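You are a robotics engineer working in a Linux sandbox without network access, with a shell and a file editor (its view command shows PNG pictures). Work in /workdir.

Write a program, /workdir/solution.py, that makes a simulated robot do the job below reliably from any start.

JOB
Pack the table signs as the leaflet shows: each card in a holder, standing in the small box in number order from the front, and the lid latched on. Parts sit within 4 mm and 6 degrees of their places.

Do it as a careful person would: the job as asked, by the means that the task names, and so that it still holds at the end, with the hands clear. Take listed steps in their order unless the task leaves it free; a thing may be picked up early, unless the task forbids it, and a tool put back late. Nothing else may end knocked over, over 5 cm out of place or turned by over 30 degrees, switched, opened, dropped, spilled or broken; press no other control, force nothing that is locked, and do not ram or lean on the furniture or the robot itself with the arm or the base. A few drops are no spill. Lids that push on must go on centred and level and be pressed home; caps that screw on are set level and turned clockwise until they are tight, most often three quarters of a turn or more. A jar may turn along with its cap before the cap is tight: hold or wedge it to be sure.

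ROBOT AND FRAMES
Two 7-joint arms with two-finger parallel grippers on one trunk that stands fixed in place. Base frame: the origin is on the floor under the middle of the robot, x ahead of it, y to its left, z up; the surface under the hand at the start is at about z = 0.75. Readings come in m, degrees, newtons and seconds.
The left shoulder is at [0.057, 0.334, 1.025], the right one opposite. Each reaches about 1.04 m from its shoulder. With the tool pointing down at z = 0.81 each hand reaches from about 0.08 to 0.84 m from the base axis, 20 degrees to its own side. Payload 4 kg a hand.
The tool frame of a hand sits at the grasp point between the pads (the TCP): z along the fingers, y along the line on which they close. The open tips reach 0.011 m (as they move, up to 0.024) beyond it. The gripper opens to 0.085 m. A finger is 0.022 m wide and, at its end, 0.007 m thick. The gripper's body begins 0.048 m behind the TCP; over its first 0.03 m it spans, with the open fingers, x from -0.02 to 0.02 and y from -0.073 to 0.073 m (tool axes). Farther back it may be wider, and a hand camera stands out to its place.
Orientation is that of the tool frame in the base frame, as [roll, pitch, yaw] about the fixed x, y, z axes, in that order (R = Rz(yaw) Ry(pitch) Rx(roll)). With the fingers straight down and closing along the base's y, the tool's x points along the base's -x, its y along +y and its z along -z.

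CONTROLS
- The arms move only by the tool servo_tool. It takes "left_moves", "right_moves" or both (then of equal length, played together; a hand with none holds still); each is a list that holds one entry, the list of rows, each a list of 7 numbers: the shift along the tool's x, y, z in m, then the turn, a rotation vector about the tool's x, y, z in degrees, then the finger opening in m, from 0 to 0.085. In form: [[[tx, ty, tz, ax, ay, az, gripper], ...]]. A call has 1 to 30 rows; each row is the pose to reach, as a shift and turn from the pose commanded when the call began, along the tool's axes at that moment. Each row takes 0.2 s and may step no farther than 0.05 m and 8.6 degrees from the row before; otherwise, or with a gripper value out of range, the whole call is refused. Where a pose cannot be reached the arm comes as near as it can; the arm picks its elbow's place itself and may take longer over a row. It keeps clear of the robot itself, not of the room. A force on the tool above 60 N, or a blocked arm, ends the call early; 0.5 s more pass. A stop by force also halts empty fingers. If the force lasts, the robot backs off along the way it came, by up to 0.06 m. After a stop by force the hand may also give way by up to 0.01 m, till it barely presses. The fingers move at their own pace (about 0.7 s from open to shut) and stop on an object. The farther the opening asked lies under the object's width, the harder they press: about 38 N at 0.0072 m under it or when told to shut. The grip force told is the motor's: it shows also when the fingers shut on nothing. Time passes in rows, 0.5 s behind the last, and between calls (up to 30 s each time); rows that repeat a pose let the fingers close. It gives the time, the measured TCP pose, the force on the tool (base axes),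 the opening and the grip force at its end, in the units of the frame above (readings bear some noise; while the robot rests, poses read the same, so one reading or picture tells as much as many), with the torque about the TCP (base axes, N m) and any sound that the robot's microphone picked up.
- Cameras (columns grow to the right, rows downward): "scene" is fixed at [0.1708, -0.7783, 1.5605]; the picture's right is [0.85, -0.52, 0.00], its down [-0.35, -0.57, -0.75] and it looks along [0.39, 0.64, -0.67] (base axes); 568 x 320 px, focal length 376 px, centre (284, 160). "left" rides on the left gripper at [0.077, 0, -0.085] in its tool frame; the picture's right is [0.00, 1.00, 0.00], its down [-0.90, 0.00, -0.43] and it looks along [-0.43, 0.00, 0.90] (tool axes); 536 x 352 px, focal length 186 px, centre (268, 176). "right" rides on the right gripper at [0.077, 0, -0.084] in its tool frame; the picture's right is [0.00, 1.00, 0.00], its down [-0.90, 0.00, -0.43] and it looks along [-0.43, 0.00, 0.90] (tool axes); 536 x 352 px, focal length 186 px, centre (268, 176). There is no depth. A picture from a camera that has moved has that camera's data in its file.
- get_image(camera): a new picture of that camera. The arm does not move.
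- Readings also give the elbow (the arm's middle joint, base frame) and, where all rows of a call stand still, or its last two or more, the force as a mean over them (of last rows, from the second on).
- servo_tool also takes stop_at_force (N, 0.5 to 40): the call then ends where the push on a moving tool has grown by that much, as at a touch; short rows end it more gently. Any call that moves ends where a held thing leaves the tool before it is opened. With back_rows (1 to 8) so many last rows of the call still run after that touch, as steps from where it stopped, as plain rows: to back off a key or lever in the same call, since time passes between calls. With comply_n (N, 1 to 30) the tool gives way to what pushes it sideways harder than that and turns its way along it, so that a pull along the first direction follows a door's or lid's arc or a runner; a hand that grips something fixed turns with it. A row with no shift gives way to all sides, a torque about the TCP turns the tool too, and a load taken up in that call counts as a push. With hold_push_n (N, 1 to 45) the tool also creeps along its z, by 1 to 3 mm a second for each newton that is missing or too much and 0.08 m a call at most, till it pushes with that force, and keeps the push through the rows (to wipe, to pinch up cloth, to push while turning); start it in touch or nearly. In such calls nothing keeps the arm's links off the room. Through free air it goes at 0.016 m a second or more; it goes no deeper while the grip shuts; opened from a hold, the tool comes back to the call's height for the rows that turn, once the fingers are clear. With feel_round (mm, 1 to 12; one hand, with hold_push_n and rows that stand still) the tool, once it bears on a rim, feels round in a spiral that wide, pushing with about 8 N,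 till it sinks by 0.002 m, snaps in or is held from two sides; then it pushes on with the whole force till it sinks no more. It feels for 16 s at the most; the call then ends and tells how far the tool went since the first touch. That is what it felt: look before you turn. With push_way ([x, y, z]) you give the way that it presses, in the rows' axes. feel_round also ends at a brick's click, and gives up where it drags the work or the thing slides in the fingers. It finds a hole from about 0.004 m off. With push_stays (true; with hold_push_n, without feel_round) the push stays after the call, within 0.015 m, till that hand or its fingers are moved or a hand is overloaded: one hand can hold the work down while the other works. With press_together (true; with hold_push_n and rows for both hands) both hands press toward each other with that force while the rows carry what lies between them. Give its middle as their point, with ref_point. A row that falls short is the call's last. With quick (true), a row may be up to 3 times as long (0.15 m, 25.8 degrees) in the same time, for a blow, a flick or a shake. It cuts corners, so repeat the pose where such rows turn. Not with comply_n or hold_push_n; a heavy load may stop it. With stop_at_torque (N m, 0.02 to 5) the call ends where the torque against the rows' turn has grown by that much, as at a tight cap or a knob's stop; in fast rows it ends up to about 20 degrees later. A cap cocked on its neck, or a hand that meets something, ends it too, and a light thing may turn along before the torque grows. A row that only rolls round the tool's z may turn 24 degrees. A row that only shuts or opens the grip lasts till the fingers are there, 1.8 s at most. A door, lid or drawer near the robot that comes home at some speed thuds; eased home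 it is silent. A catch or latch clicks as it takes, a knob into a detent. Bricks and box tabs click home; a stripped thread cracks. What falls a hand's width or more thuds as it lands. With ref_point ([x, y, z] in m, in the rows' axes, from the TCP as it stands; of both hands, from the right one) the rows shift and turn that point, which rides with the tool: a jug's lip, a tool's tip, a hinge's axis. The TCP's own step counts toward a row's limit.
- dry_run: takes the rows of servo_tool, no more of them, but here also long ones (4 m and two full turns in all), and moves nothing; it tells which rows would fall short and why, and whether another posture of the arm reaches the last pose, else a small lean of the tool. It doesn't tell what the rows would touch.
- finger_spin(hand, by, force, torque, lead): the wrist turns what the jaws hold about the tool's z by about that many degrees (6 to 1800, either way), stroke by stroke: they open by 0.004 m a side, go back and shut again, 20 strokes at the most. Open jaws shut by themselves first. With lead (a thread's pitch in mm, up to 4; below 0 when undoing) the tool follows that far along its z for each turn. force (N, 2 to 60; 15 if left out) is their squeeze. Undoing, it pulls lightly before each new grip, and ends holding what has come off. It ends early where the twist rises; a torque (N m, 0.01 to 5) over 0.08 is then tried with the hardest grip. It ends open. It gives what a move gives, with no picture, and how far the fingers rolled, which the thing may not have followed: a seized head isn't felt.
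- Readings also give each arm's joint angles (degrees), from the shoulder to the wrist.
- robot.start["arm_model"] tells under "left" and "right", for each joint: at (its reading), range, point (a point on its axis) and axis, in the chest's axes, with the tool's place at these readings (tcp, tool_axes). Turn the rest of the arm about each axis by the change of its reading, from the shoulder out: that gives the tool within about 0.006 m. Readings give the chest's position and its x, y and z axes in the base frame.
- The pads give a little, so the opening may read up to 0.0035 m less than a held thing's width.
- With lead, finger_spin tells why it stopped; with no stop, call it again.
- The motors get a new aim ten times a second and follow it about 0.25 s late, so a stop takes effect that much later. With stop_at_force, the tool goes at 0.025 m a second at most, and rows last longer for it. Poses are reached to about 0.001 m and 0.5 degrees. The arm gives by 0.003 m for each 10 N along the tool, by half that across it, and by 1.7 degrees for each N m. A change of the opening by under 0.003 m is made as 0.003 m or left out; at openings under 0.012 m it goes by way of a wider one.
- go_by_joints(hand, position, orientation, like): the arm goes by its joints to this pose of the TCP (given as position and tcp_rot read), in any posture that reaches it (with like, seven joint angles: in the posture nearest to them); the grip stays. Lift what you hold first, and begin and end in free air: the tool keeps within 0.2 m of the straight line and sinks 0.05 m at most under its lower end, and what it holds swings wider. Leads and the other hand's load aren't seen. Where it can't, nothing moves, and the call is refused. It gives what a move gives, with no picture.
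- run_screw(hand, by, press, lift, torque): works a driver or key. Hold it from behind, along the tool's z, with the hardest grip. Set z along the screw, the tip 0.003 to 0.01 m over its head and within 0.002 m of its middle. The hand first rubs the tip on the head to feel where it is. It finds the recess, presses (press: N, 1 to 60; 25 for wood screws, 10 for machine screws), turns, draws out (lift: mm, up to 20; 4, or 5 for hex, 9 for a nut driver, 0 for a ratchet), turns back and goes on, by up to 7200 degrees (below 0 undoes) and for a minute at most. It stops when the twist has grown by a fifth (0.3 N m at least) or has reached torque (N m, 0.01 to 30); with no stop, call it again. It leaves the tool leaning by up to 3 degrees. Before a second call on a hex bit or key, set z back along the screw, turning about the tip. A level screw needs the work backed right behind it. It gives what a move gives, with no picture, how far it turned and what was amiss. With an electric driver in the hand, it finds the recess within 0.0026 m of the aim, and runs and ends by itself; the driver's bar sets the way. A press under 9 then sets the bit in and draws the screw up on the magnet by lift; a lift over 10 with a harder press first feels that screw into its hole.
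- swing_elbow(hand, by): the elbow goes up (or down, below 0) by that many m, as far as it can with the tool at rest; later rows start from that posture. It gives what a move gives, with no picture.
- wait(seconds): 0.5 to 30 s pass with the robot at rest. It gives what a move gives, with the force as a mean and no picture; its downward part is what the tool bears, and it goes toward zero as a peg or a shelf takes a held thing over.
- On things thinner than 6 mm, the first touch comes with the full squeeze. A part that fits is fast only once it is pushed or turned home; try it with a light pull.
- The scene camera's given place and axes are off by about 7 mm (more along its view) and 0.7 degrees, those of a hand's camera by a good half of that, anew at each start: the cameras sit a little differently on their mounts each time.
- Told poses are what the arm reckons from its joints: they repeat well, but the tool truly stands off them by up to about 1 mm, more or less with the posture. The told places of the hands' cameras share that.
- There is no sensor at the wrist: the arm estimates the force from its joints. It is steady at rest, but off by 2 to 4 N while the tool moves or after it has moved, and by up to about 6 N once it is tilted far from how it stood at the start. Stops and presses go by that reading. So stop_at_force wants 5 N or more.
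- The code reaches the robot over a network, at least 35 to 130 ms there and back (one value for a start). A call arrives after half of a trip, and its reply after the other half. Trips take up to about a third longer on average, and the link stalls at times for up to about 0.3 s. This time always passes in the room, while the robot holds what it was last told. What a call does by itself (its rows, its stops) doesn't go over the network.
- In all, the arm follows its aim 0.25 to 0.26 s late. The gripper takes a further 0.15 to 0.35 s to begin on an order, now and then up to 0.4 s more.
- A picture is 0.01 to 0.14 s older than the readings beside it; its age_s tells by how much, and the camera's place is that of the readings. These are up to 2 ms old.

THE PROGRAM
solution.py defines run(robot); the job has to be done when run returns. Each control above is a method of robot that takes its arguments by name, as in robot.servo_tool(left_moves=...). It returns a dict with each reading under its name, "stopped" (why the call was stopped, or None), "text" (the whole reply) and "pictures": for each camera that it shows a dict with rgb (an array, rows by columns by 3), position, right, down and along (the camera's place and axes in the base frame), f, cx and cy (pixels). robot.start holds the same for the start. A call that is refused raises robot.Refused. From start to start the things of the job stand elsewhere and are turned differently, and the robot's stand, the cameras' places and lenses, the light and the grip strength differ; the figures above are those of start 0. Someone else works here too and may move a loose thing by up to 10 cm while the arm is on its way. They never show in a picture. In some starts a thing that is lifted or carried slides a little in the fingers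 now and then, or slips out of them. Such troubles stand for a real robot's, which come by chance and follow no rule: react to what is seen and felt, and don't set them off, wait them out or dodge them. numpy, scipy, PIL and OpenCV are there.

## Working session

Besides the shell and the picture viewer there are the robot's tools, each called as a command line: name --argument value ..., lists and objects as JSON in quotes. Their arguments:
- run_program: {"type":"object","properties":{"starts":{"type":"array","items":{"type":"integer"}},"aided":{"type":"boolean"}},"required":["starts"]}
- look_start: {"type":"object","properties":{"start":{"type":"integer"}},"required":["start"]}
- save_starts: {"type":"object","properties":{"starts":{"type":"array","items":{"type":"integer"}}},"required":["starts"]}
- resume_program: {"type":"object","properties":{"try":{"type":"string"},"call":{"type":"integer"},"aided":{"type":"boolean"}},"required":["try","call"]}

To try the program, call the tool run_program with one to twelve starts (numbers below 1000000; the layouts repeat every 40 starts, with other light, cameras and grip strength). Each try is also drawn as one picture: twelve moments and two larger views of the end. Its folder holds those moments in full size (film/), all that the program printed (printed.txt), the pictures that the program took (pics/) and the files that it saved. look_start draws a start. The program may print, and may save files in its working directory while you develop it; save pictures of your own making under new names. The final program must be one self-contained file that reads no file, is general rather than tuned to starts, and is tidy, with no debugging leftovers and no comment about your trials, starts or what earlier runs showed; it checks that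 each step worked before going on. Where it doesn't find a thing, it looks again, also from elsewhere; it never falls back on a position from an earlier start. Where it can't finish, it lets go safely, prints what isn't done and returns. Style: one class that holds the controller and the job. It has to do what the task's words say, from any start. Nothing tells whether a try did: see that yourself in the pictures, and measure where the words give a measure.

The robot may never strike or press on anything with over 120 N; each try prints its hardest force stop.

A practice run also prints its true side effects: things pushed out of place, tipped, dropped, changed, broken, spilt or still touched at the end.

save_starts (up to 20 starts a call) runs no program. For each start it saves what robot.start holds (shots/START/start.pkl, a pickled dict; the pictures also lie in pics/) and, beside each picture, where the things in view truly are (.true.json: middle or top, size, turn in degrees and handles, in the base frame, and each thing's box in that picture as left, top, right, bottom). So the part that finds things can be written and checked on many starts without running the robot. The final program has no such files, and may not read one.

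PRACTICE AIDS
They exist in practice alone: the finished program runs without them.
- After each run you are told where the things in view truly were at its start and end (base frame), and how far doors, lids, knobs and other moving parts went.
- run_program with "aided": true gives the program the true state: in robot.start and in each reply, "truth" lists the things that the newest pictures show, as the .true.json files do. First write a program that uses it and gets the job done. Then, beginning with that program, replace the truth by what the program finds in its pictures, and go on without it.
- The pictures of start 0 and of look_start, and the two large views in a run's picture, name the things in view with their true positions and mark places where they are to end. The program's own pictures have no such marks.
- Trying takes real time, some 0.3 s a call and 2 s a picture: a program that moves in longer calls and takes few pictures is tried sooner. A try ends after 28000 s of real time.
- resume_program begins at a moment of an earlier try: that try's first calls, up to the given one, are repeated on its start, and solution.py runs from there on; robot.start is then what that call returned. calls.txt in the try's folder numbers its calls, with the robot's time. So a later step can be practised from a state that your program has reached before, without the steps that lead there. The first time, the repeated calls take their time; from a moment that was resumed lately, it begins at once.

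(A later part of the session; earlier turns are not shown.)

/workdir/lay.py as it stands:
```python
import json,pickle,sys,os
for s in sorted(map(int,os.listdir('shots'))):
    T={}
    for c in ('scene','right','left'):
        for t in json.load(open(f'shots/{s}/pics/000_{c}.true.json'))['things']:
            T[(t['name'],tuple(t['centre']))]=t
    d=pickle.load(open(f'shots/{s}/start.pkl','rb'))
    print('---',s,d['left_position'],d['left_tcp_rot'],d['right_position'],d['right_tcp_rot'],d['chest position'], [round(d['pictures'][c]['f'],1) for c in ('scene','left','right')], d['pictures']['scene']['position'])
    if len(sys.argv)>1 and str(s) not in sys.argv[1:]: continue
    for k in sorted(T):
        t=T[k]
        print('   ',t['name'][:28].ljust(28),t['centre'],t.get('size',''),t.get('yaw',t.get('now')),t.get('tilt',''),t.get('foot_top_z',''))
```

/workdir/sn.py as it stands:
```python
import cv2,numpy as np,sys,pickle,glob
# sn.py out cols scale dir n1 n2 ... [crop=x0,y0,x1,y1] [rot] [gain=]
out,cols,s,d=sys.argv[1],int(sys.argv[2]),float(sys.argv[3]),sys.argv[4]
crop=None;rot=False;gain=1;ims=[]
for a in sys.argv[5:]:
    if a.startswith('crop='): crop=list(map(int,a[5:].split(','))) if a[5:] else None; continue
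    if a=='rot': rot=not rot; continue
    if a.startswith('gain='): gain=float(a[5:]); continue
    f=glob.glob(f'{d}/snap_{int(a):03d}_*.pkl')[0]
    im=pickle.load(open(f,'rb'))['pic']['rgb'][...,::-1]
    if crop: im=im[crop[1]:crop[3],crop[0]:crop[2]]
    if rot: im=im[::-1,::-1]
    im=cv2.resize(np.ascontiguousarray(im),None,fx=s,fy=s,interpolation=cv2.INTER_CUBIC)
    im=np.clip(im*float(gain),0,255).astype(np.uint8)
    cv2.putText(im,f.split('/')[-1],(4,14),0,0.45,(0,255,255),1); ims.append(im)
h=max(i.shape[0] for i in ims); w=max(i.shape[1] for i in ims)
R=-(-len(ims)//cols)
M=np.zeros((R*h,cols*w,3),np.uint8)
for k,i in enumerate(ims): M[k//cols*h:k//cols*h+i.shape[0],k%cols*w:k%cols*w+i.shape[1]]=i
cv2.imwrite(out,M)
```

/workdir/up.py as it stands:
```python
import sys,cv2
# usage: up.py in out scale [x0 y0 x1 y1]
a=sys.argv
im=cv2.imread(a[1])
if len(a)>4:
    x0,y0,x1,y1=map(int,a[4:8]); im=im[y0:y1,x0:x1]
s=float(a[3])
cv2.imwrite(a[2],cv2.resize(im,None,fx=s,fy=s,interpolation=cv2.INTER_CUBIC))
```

```bash
cd /workdir; python3 up.py start0/pics/000_scene.png v/a.png 2.5; ls runs/007_start0 | head -100; python3 lay.py 0
```

```text
calls.txt
film
film.png
pics
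printed.txt
snap_001_pre.pkl
snap_002_held.pkl
snap_003_over.pkl
snap_004_low.pkl
snap_005_down.pkl
snap_006_open.pkl
snap_007_done.pkl
snap_008_pre.pkl
snap_009_held.pkl
snap_010_over.pkl
snap_011_low.pkl
snap_012_down.pkl
snap_013_open.pkl
snap_014_done.pkl
snap_015_pre.pkl
snap_016_held.pkl
snap_017_over.pkl
snap_018_low.pkl
snap_019_down.pkl
snap_020_open.pkl
snap_021_done.pkl
snap_022_pre.pkl
snap_023_held.pkl
snap_024_over.pkl
snap_025_low.pkl
snap_026_down.pkl
snap_027_open.pkl
snap_028_done.pkl
snap_029_pre.pkl
snap_030_pre.pkl
snap_031_held.pkl
snap_032_over.pkl
snap_033_low.pkl
snap_034_down.pkl
snap_035_open.pkl
snap_036_done.pkl
snap_037_pre.pkl
snap_038_pre.pkl
snap_039_held.pkl
snap_040_over.pkl
snap_041_low.pkl
snap_042_down.pkl
snap_043_open.pkl
snap_044_done.pkl
snap_045_pre.pkl
snap_046_pre.pkl
snap_047_held.pkl
snap_048_over.pkl
snap_049_low.pkl
snap_050_down.pkl
snap_051_open.pkl
snap_052_done.pkl
snap_053_pre.pkl
snap_054_pre.pkl
snap_055_held.pkl
snap_056_over.pkl
snap_057_low.pkl
snap_058_down.pkl
snap_059_open.pkl
snap_060_done.pkl
solution.py
--- 0 [0.4904, 0.3171, 1.0982] [180.0, 0.1, -179.9] [0.44, -0.1354, 1.0531] [179.9, -0.1, -179.9] [-0.0001, -0.0002, 1.025] [376.2, 186.2, 186.2] [ 0.1708 -0.7783  1.5605]
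    acrylic sign holder          [0.411, 0.137, 0.781] [0.148, 0.036, 0.062] -90.0 0 [0.75, 0.812]
    acrylic sign holder          [0.51, 0.138, 0.781] [0.148, 0.036, 0.062] -88.0 0 [0.75, 0.812]
    acrylic sign holder          [0.58, 0.132, 0.781] [0.148, 0.036, 0.062] -93.0 0 [0.75, 0.812]
    acrylic sign holder          [0.701, 0.138, 0.781] [0.148, 0.036, 0.062] -62.0 0 [0.75, 0.812]
    blue table card              [0.532, 0.296, 0.791] [0.14, 0.002, 0.07] -10.0 3 [0.756, 0.826]
    card rack                    [0.535, 0.312, 0.76] [0.122, 0.114, 0.02] -10.0 0 [0.75, 0.77]
    green table card             [0.543, 0.359, 0.791] [0.14, 0.002, 0.07] -10.0 3 [0.756, 0.826]
    left latch of the small box  [0.537, 0.027, 0.81]  158.0  
    lid with the black handle    [0.522, -0.376, 0.769] [0.206, 0.218, 0.038] 48.0 0 [0.75, 0.788]
    marker pack                  [0.465, 0.435, 0.759] [0.135, 0.05, 0.019] -3.0 0 [0.75, 0.769]
    red table card               [0.538, 0.329, 0.791] [0.14, 0.002, 0.07] -10.0 3 [0.756, 0.826]
    red timer                    [0.615, 0.435, 0.759] [0.056, 0.056, 0.018] -95.0 0 [0.75, 0.768]
    right latch of the small box [0.545, -0.2, 0.81]  158.0  
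    small clear box              [0.541, -0.086, 0.797] [0.222, 0.208, 0.095] -88.0 0 [0.75, 0.845]
    table sign leaflet           [0.759, -0.29, 0.895] [0.42, 0.136, 0.29] -90.0 0 [0.75, 1.04]
    yellow table card            [0.528, 0.27, 0.791] [0.14, 0.002, 0.07] -10.0 3 [0.756, 0.826]
--- 1 [0.4299, 0.1638, 1.0775] [180.0, 0.0, -180.0] [0.3944, -0.2361, 1.1332] [180.0, 0.0, -180.0] [-0.0001, 0.0001, 1.0247] [439.6, 186.2, 186.2] [ 0.2243 -0.8598  1.9699]
--- 2 [0.4724, 0.2691, 1.0432] [180.0, 0.0, -180.0] [0.4463, -0.1098, 1.0935] [179.9, 0.1, -179.9] [0.0001, 0.0, 1.0247] [439.6, 186.2, 186.2] [ 0.0428 -1.1346  1.6674]
--- 3 [0.4833, 0.2485, 1.0765] [180.0, 0.0, 180.0] [0.4197, -0.1888, 1.1231] [-180.0, 0.2, -180.0] [-0.0001, -0.0001, 1.0248] [439.6, 186.2, 186.2] [ 0.1394 -1.1065  1.6976]
--- 4 [0.4436, 0.1217, 1.0494] [-180.0, 0.0, 180.0] [0.4202, -0.1858, 1.0903] [179.8, -0.1, -179.6] [-0.0001, 0.0002, 1.0248] [439.6, 186.2, 186.2] [-0.1602 -1.4468  1.9036]
--- 5 [0.4451, 0.312, 1.0807] [-179.9, 0.1, -179.9] [0.4456, -0.1128, 1.0965] [180.0, 0.0, -180.0] [-0.0001, 0.0001, 1.0247] [335.1, 186.2, 186.2] [0.2656 0.1572 1.8493]
--- 6 [0.4238, 0.6325, 1.0466] [-180.0, 0.0, -180.0] [0.4119, -0.2046, 1.107] [-180.0, 0.1, -180.0] [-0.0001, -0.0001, 1.0246] [433.7, 186.2, 186.2] [ 0.2834 -0.7266  1.7055]
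--- 7 [0.4329, 0.1566, 1.0924] [180.0, 0.0, -180.0] [0.4197, -0.1881, 1.0711] [179.9, 0.0, 180.0] [-0.0001, 0.0002, 1.0248] [439.6, 186.2, 186.2] [ 0.207  -1.2505  1.5988]
--- 8 [0.4487, 0.1044, 1.0382] [180.0, 0.0, -179.9] [0.495, -0.2239, 1.0357] [180.0, -0.1, -179.9] [-0.0001, 0.0, 1.0248] [439.6, 186.2, 186.2] [ 0.1875 -1.1738  1.6555]
--- 9 [0.4414, 0.1295, 1.123] [180.0, 0.0, 180.0] [0.3922, -0.2391, 1.1276] [180.0, -0.1, 179.9] [0.0002, 0.0, 1.0248] [439.6, 186.2, 186.2] [ 0.1383 -1.0228  1.8772]
--- 10 [0.4392, 0.1365, 1.1084] [180.0, 0.0, -180.0] [0.4093, -0.2096, 1.1319] [179.9, 0.1, 180.0] [0.0001, -0.0002, 1.0248] [429.7, 186.2, 186.2] [ 0.2627 -0.8647  1.4992]
--- 11 [0.458, 0.2925, 1.0728] [-180.0, 0.0, -180.0] [0.3662, -0.0852, 1.1366] [-180.0, 0.0, -180.0] [-0.0001, 0.0002, 1.0247] [374.6, 186.2, 186.2] [ 0.4248 -0.6645  1.6975]
--- 12 [0.3873, 0.2485, 1.1244] [179.9, -0.1, -180.0] [0.4327, -0.1549, 1.1024] [180.0, 0.0, -179.9] [-0.0, 0.0001, 1.0249] [392.5, 186.2, 186.2] [ 0.3676 -0.7401  1.5824]
--- 13 [0.4351, 0.6204, 1.043] [180.0, 0.0, 180.0] [0.4924, -0.2302, 1.0597] [179.9, 0.0, -180.0] [0.0001, 0.0002, 1.0249] [439.6, 186.2, 186.2] [-0.0635 -1.3282  2.0662]
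--- 14 [0.5002, 0.2105, 1.0607] [-180.0, 0.0, 179.9] [0.425, -0.1755, 1.1326] [180.0, 0.0, 179.9] [0.0001, 0.0, 1.0248] [381.4, 186.2, 186.2] [ 0.3859 -0.7761  1.5771]
--- 15 [0.4158, 0.1968, 1.1126] [180.0, 0.0, -179.9] [0.4445, -0.1173, 1.0949] [-180.0, 0.0, 180.0] [-0.0001, 0.0001, 1.025] [439.6, 186.2, 186.2] [-0.0467 -1.3116  1.9275]
--- 16 [0.4508, 0.0904, 1.0572] [180.0, 0.0, 180.0] [0.4115, -0.2056, 1.0802] [-180.0, 0.1, -180.0] [-0.0001, -0.0, 1.0248] [402.0, 186.2, 186.2] [ 0.4151 -0.9753  1.4868]
--- 17 [0.3094, 0.5739, 1.0505] [-180.0, 0.0, 180.0] [0.4288, -0.1651, 1.1107] [180.0, 0.0, 180.0] [0.0002, 0.0, 1.0247] [404.5, 186.2, 186.2] [ 0.3353 -0.938   1.4679]
--- 18 [0.4709, 0.272, 1.0418] [-180.0, 0.0, -180.0] [0.4431, -0.1217, 1.0745] [180.0, 0.0, 180.0] [-0.0, -0.0001, 1.0245] [435.2, 186.2, 186.2] [ 0.2304 -0.8196  1.4743]
--- 19 [0.4717, 0.3293, 1.1002] [179.9, 0.1, 179.9] [0.4472, -0.1072, 1.1206] [180.0, 0.0, 180.0] [0.0, 0.0, 1.0248] [369.6, 186.2, 186.2] [ 0.4995 -0.747   1.4934]
--- 20 [0.4219, 0.6363, 1.0396] [180.0, 0.0, 180.0] [0.4915, -0.2305, 1.0466] [-180.0, 0.1, -179.9] [0.0001, -0.0, 1.0247] [425.7, 186.2, 186.2] [ 0.2747 -0.817   1.6618]
--- 21 [0.4265, 0.6305, 1.0478] [-180.0, -0.1, 179.9] [0.407, -0.214, 1.0995] [180.0, 0.1, 180.0] [0.0001, -0.0001, 1.0249] [439.1, 186.2, 186.2] [ 0.2284 -0.8418  1.563 ]
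--- 22 [0.4506, 0.598, 1.0484] [179.9, 0.0, 179.9] [0.3918, -0.241, 1.1255] [180.0, 0.1, 179.8] [0.0001, 0.0001, 1.0251] [439.6, 186.2, 186.2] [-0.0951 -1.1594  2.2892]
--- 23 [0.4278, 0.3361, 1.1129] [-180.0, 0.1, 180.0] [0.4537, -0.0739, 1.0989] [180.0, 0.1, 180.0] [-0.0, 0.0002, 1.0247] [439.6, 186.2, 186.2] [ 0.1892 -0.7394  1.4315]
--- 24 [0.4341, 0.1519, 1.1337] [180.0, 0.0, 180.0] [0.3963, -0.2336, 1.1162] [180.0, 0.1, 180.0] [0.0, -0.0001, 1.0247] [413.5, 186.2, 186.2] [ 0.4303 -0.7976  1.7008]
--- 25 [0.4922, 0.2301, 1.0268] [180.0, 0.0, 180.0] [0.4904, -0.2338, 1.0528] [-180.0, 0.0, 179.9] [-0.0001, -0.0001, 1.0248] [439.6, 186.2, 186.2] [ 0.2    -0.7508  1.6086]
--- 26 [0.4204, 0.1862, 1.1211] [-180.0, 0.0, 179.9] [0.409, -0.209, 1.0867] [-180.0, 0.2, -180.0] [-0.0001, 0.0001, 1.0246] [396.9, 186.2, 186.2] [ 0.3528 -0.9587  1.456 ]
--- 27 [0.4263, 0.1722, 1.1322] [180.0, 0.0, -180.0] [0.4207, -0.1846, 1.1141] [179.9, 0.1, -179.9] [0.0002, 0.0, 1.0247] [402.5, 186.2, 186.2] [ 0.3055 -0.8977  1.5495]
--- 28 [0.4315, 0.1579, 1.0772] [179.9, -0.1, 179.9] [0.4953, -0.2226, 1.0592] [179.9, 0.0, 179.8] [0.0002, -0.0001, 1.0249] [439.6, 186.2, 186.2] [ 0.0971 -1.4018  1.9234]
--- 29 [0.4706, 0.2718, 1.0756] [180.0, 0.0, 179.9] [0.5088, -0.1909, 1.0321] [180.0, 0.0, -180.0] [-0.0001, -0.0, 1.0246] [439.6, 186.2, 186.2] [-0.1596  1.2657  1.8248]
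--- 30 [0.4527, 0.0797, 1.092] [180.0, 0.0, -180.0] [0.4758, -0.2629, 1.041] [-180.0, 0.0, 180.0] [-0.0002, 0.0, 1.0246] [439.6, 186.2, 186.2] [-0.0196 -0.8611  1.4395]
--- 31 [0.3902, 0.2428, 1.1356] [180.0, 0.0, 180.0] [0.437, -0.142, 1.0639] [-180.0, 0.0, 180.0] [-0.0002, -0.0, 1.0247] [439.6, 186.2, 186.2] [ 0.0151 -1.0004  1.8043]
--- 32 [0.4835, 0.2483, 1.0773] [180.0, 0.0, 180.0] [0.3728, -0.0492, 1.0632] [-179.9, 0.1, 180.0] [0.0001, -0.0001, 1.0247] [439.6, 186.2, 186.2] [ 0.2497 -0.9745  1.7485]
--- 33 [0.4491, 0.0998, 1.1095] [-179.9, 0.0, -179.9] [0.4927, -0.2292, 1.0332] [-180.0, 0.0, 180.0] [0.0001, -0.0, 1.0248] [439.6, 186.2, 186.2] [ 0.1014 -0.873   1.5266]
--- 34 [0.3969, 0.2316, 1.1267] [-179.9, 0.1, 180.0] [0.4467, -0.109, 1.0911] [-180.0, 0.0, -180.0] [-0.0, -0.0001, 1.0249] [439.6, 186.2, 186.2] [ 0.1672 -0.6687  1.6604]
--- 35 [0.4272, 0.1715, 1.0849] [-179.7, 0.1, 179.9] [0.4277, -0.1693, 1.1093] [179.9, 0.1, -180.0] [-0.0001, 0.0, 1.0248] [425.7, 186.2, 186.2] [ 0.1146 -0.8254  1.4645]
--- 36 [0.4898, 0.2353, 1.0436] [-180.0, 0.0, 179.9] [0.4095, -0.2102, 1.1208] [179.9, 0.0, -180.0] [-0.0001, 0.0001, 1.0248] [439.6, 186.2, 186.2] [ 0.0642 -0.8822  1.8586]
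--- 37 [0.3005, 0.5828, 1.0533] [-180.0, 0.0, -180.0] [0.416, -0.1965, 1.1168] [179.9, 0.1, -180.0] [-0.0001, -0.0003, 1.0247] [439.6, 186.2, 186.2] [0.1365 0.6012 1.7362]
--- 38 [0.4359, 0.1459, 1.0553] [-180.0, -0.1, -180.0] [0.4099, -0.2084, 1.0877] [180.0, 0.0, -180.0] [-0.0001, -0.0, 1.0245] [400.2, 186.2, 186.2] [ 0.2705 -0.8943  1.4351]
--- 39 [0.4895, 0.2365, 1.0574] [180.0, 0.0, -180.0] [0.479, -0.2572, 1.0295] [180.0, 0.1, 179.9] [0.0001, 0.0001, 1.025] [439.6, 186.2, 186.2] [ 0.0878 -1.0825  1.7037]
```

View /workdir/v/a.png

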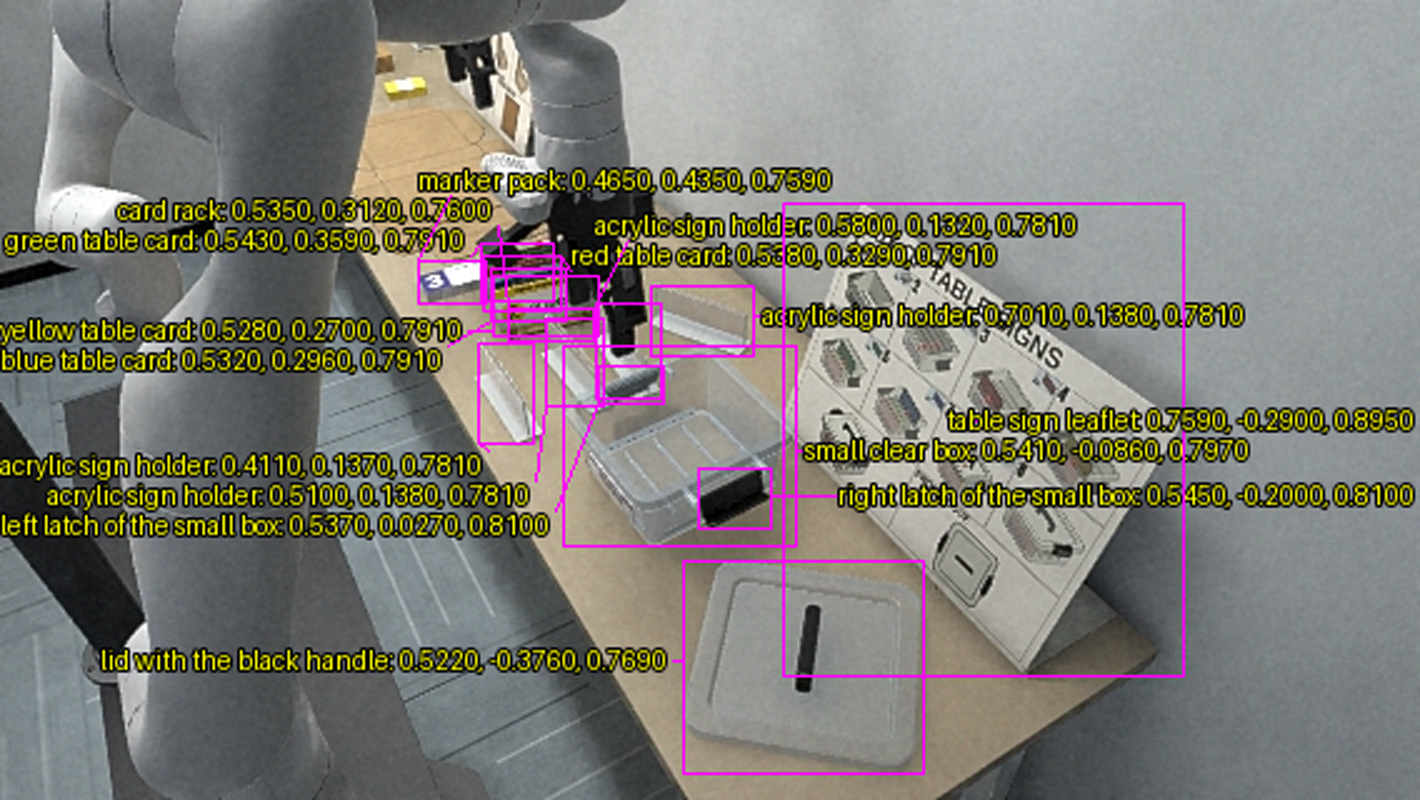

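```bash
cd /workdir; python3 sn.py v/a.png 3 1.2 runs/007_start0 1 2 3 4 5 7 8 9 10; python3 sn.py v/b.png 3 1.2 runs/007_start0 15 16 17 18 21 22 23 24 28
```

```text
(no output)
```

View /workdir/v/a.png

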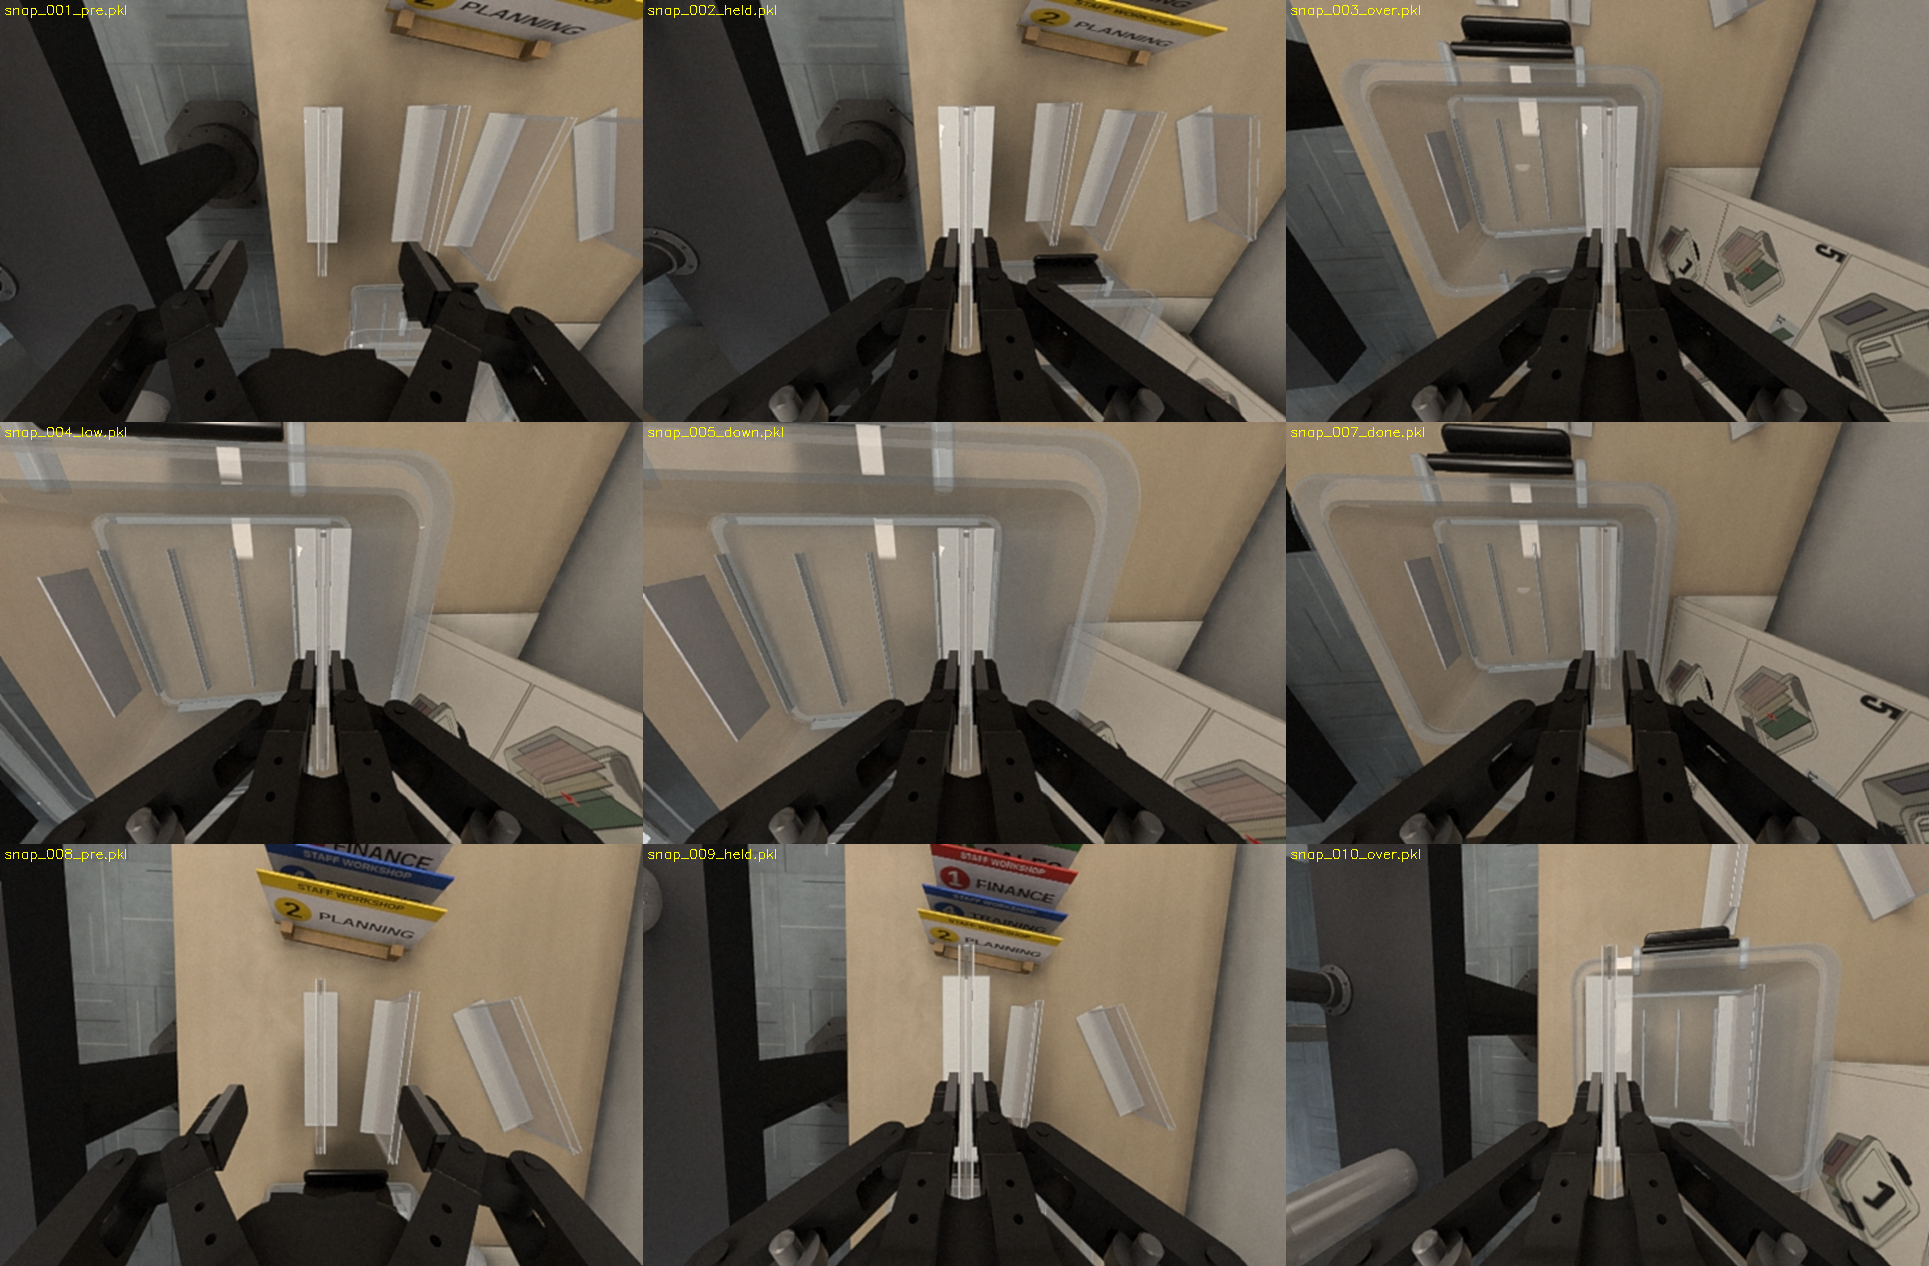

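View /workdir/v/b.png

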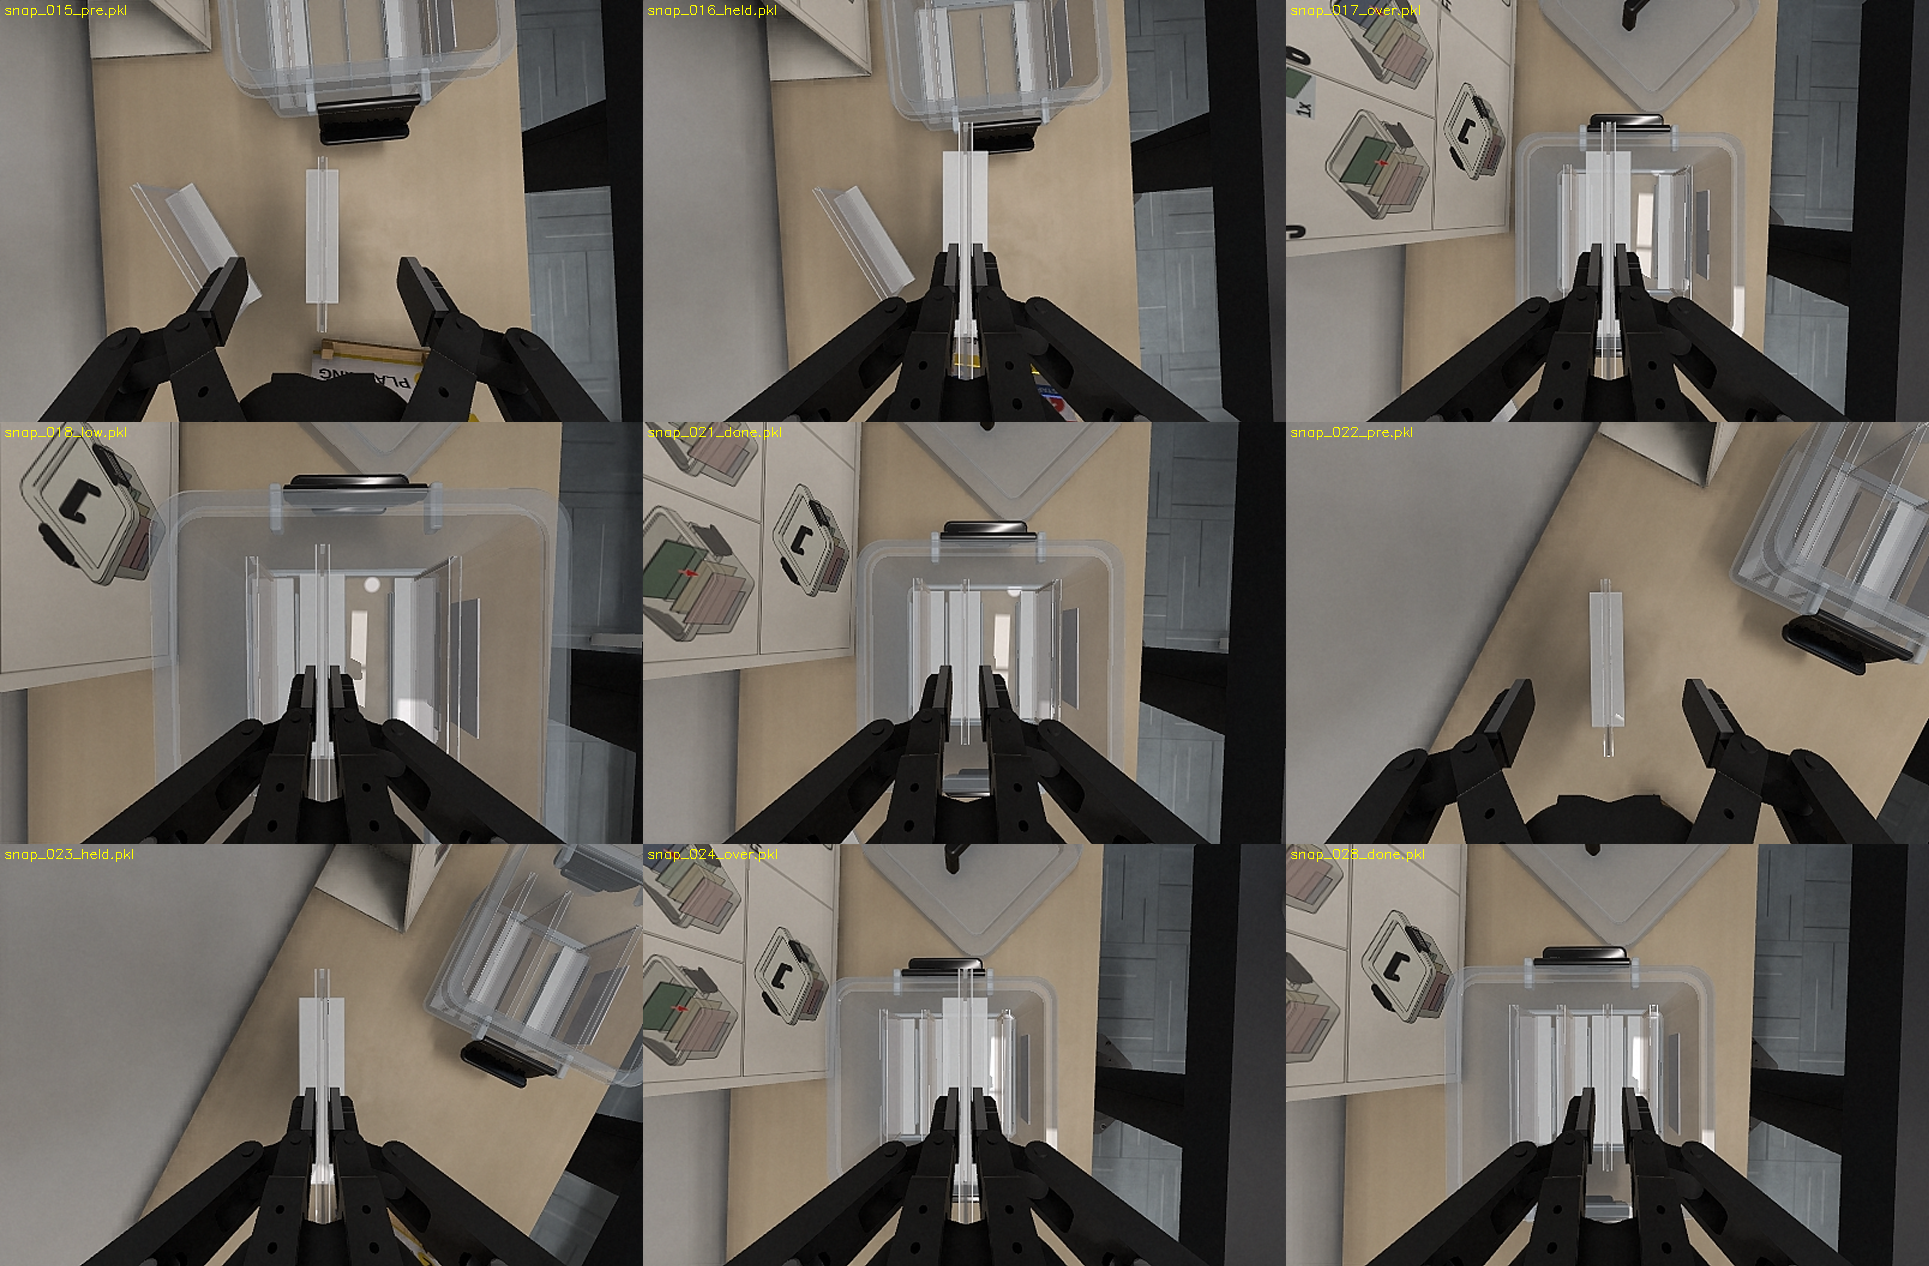

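```bash
cd /workdir; python3 sn.py v/a.png 3 1.2 runs/007_start0 29 30 31 32 33 34 35 36 37; python3 sn.py v/b.png 3 1.2 runs/007_start0 45 46 47 48 49 52 55 57 60
```

```text
(no output)
```

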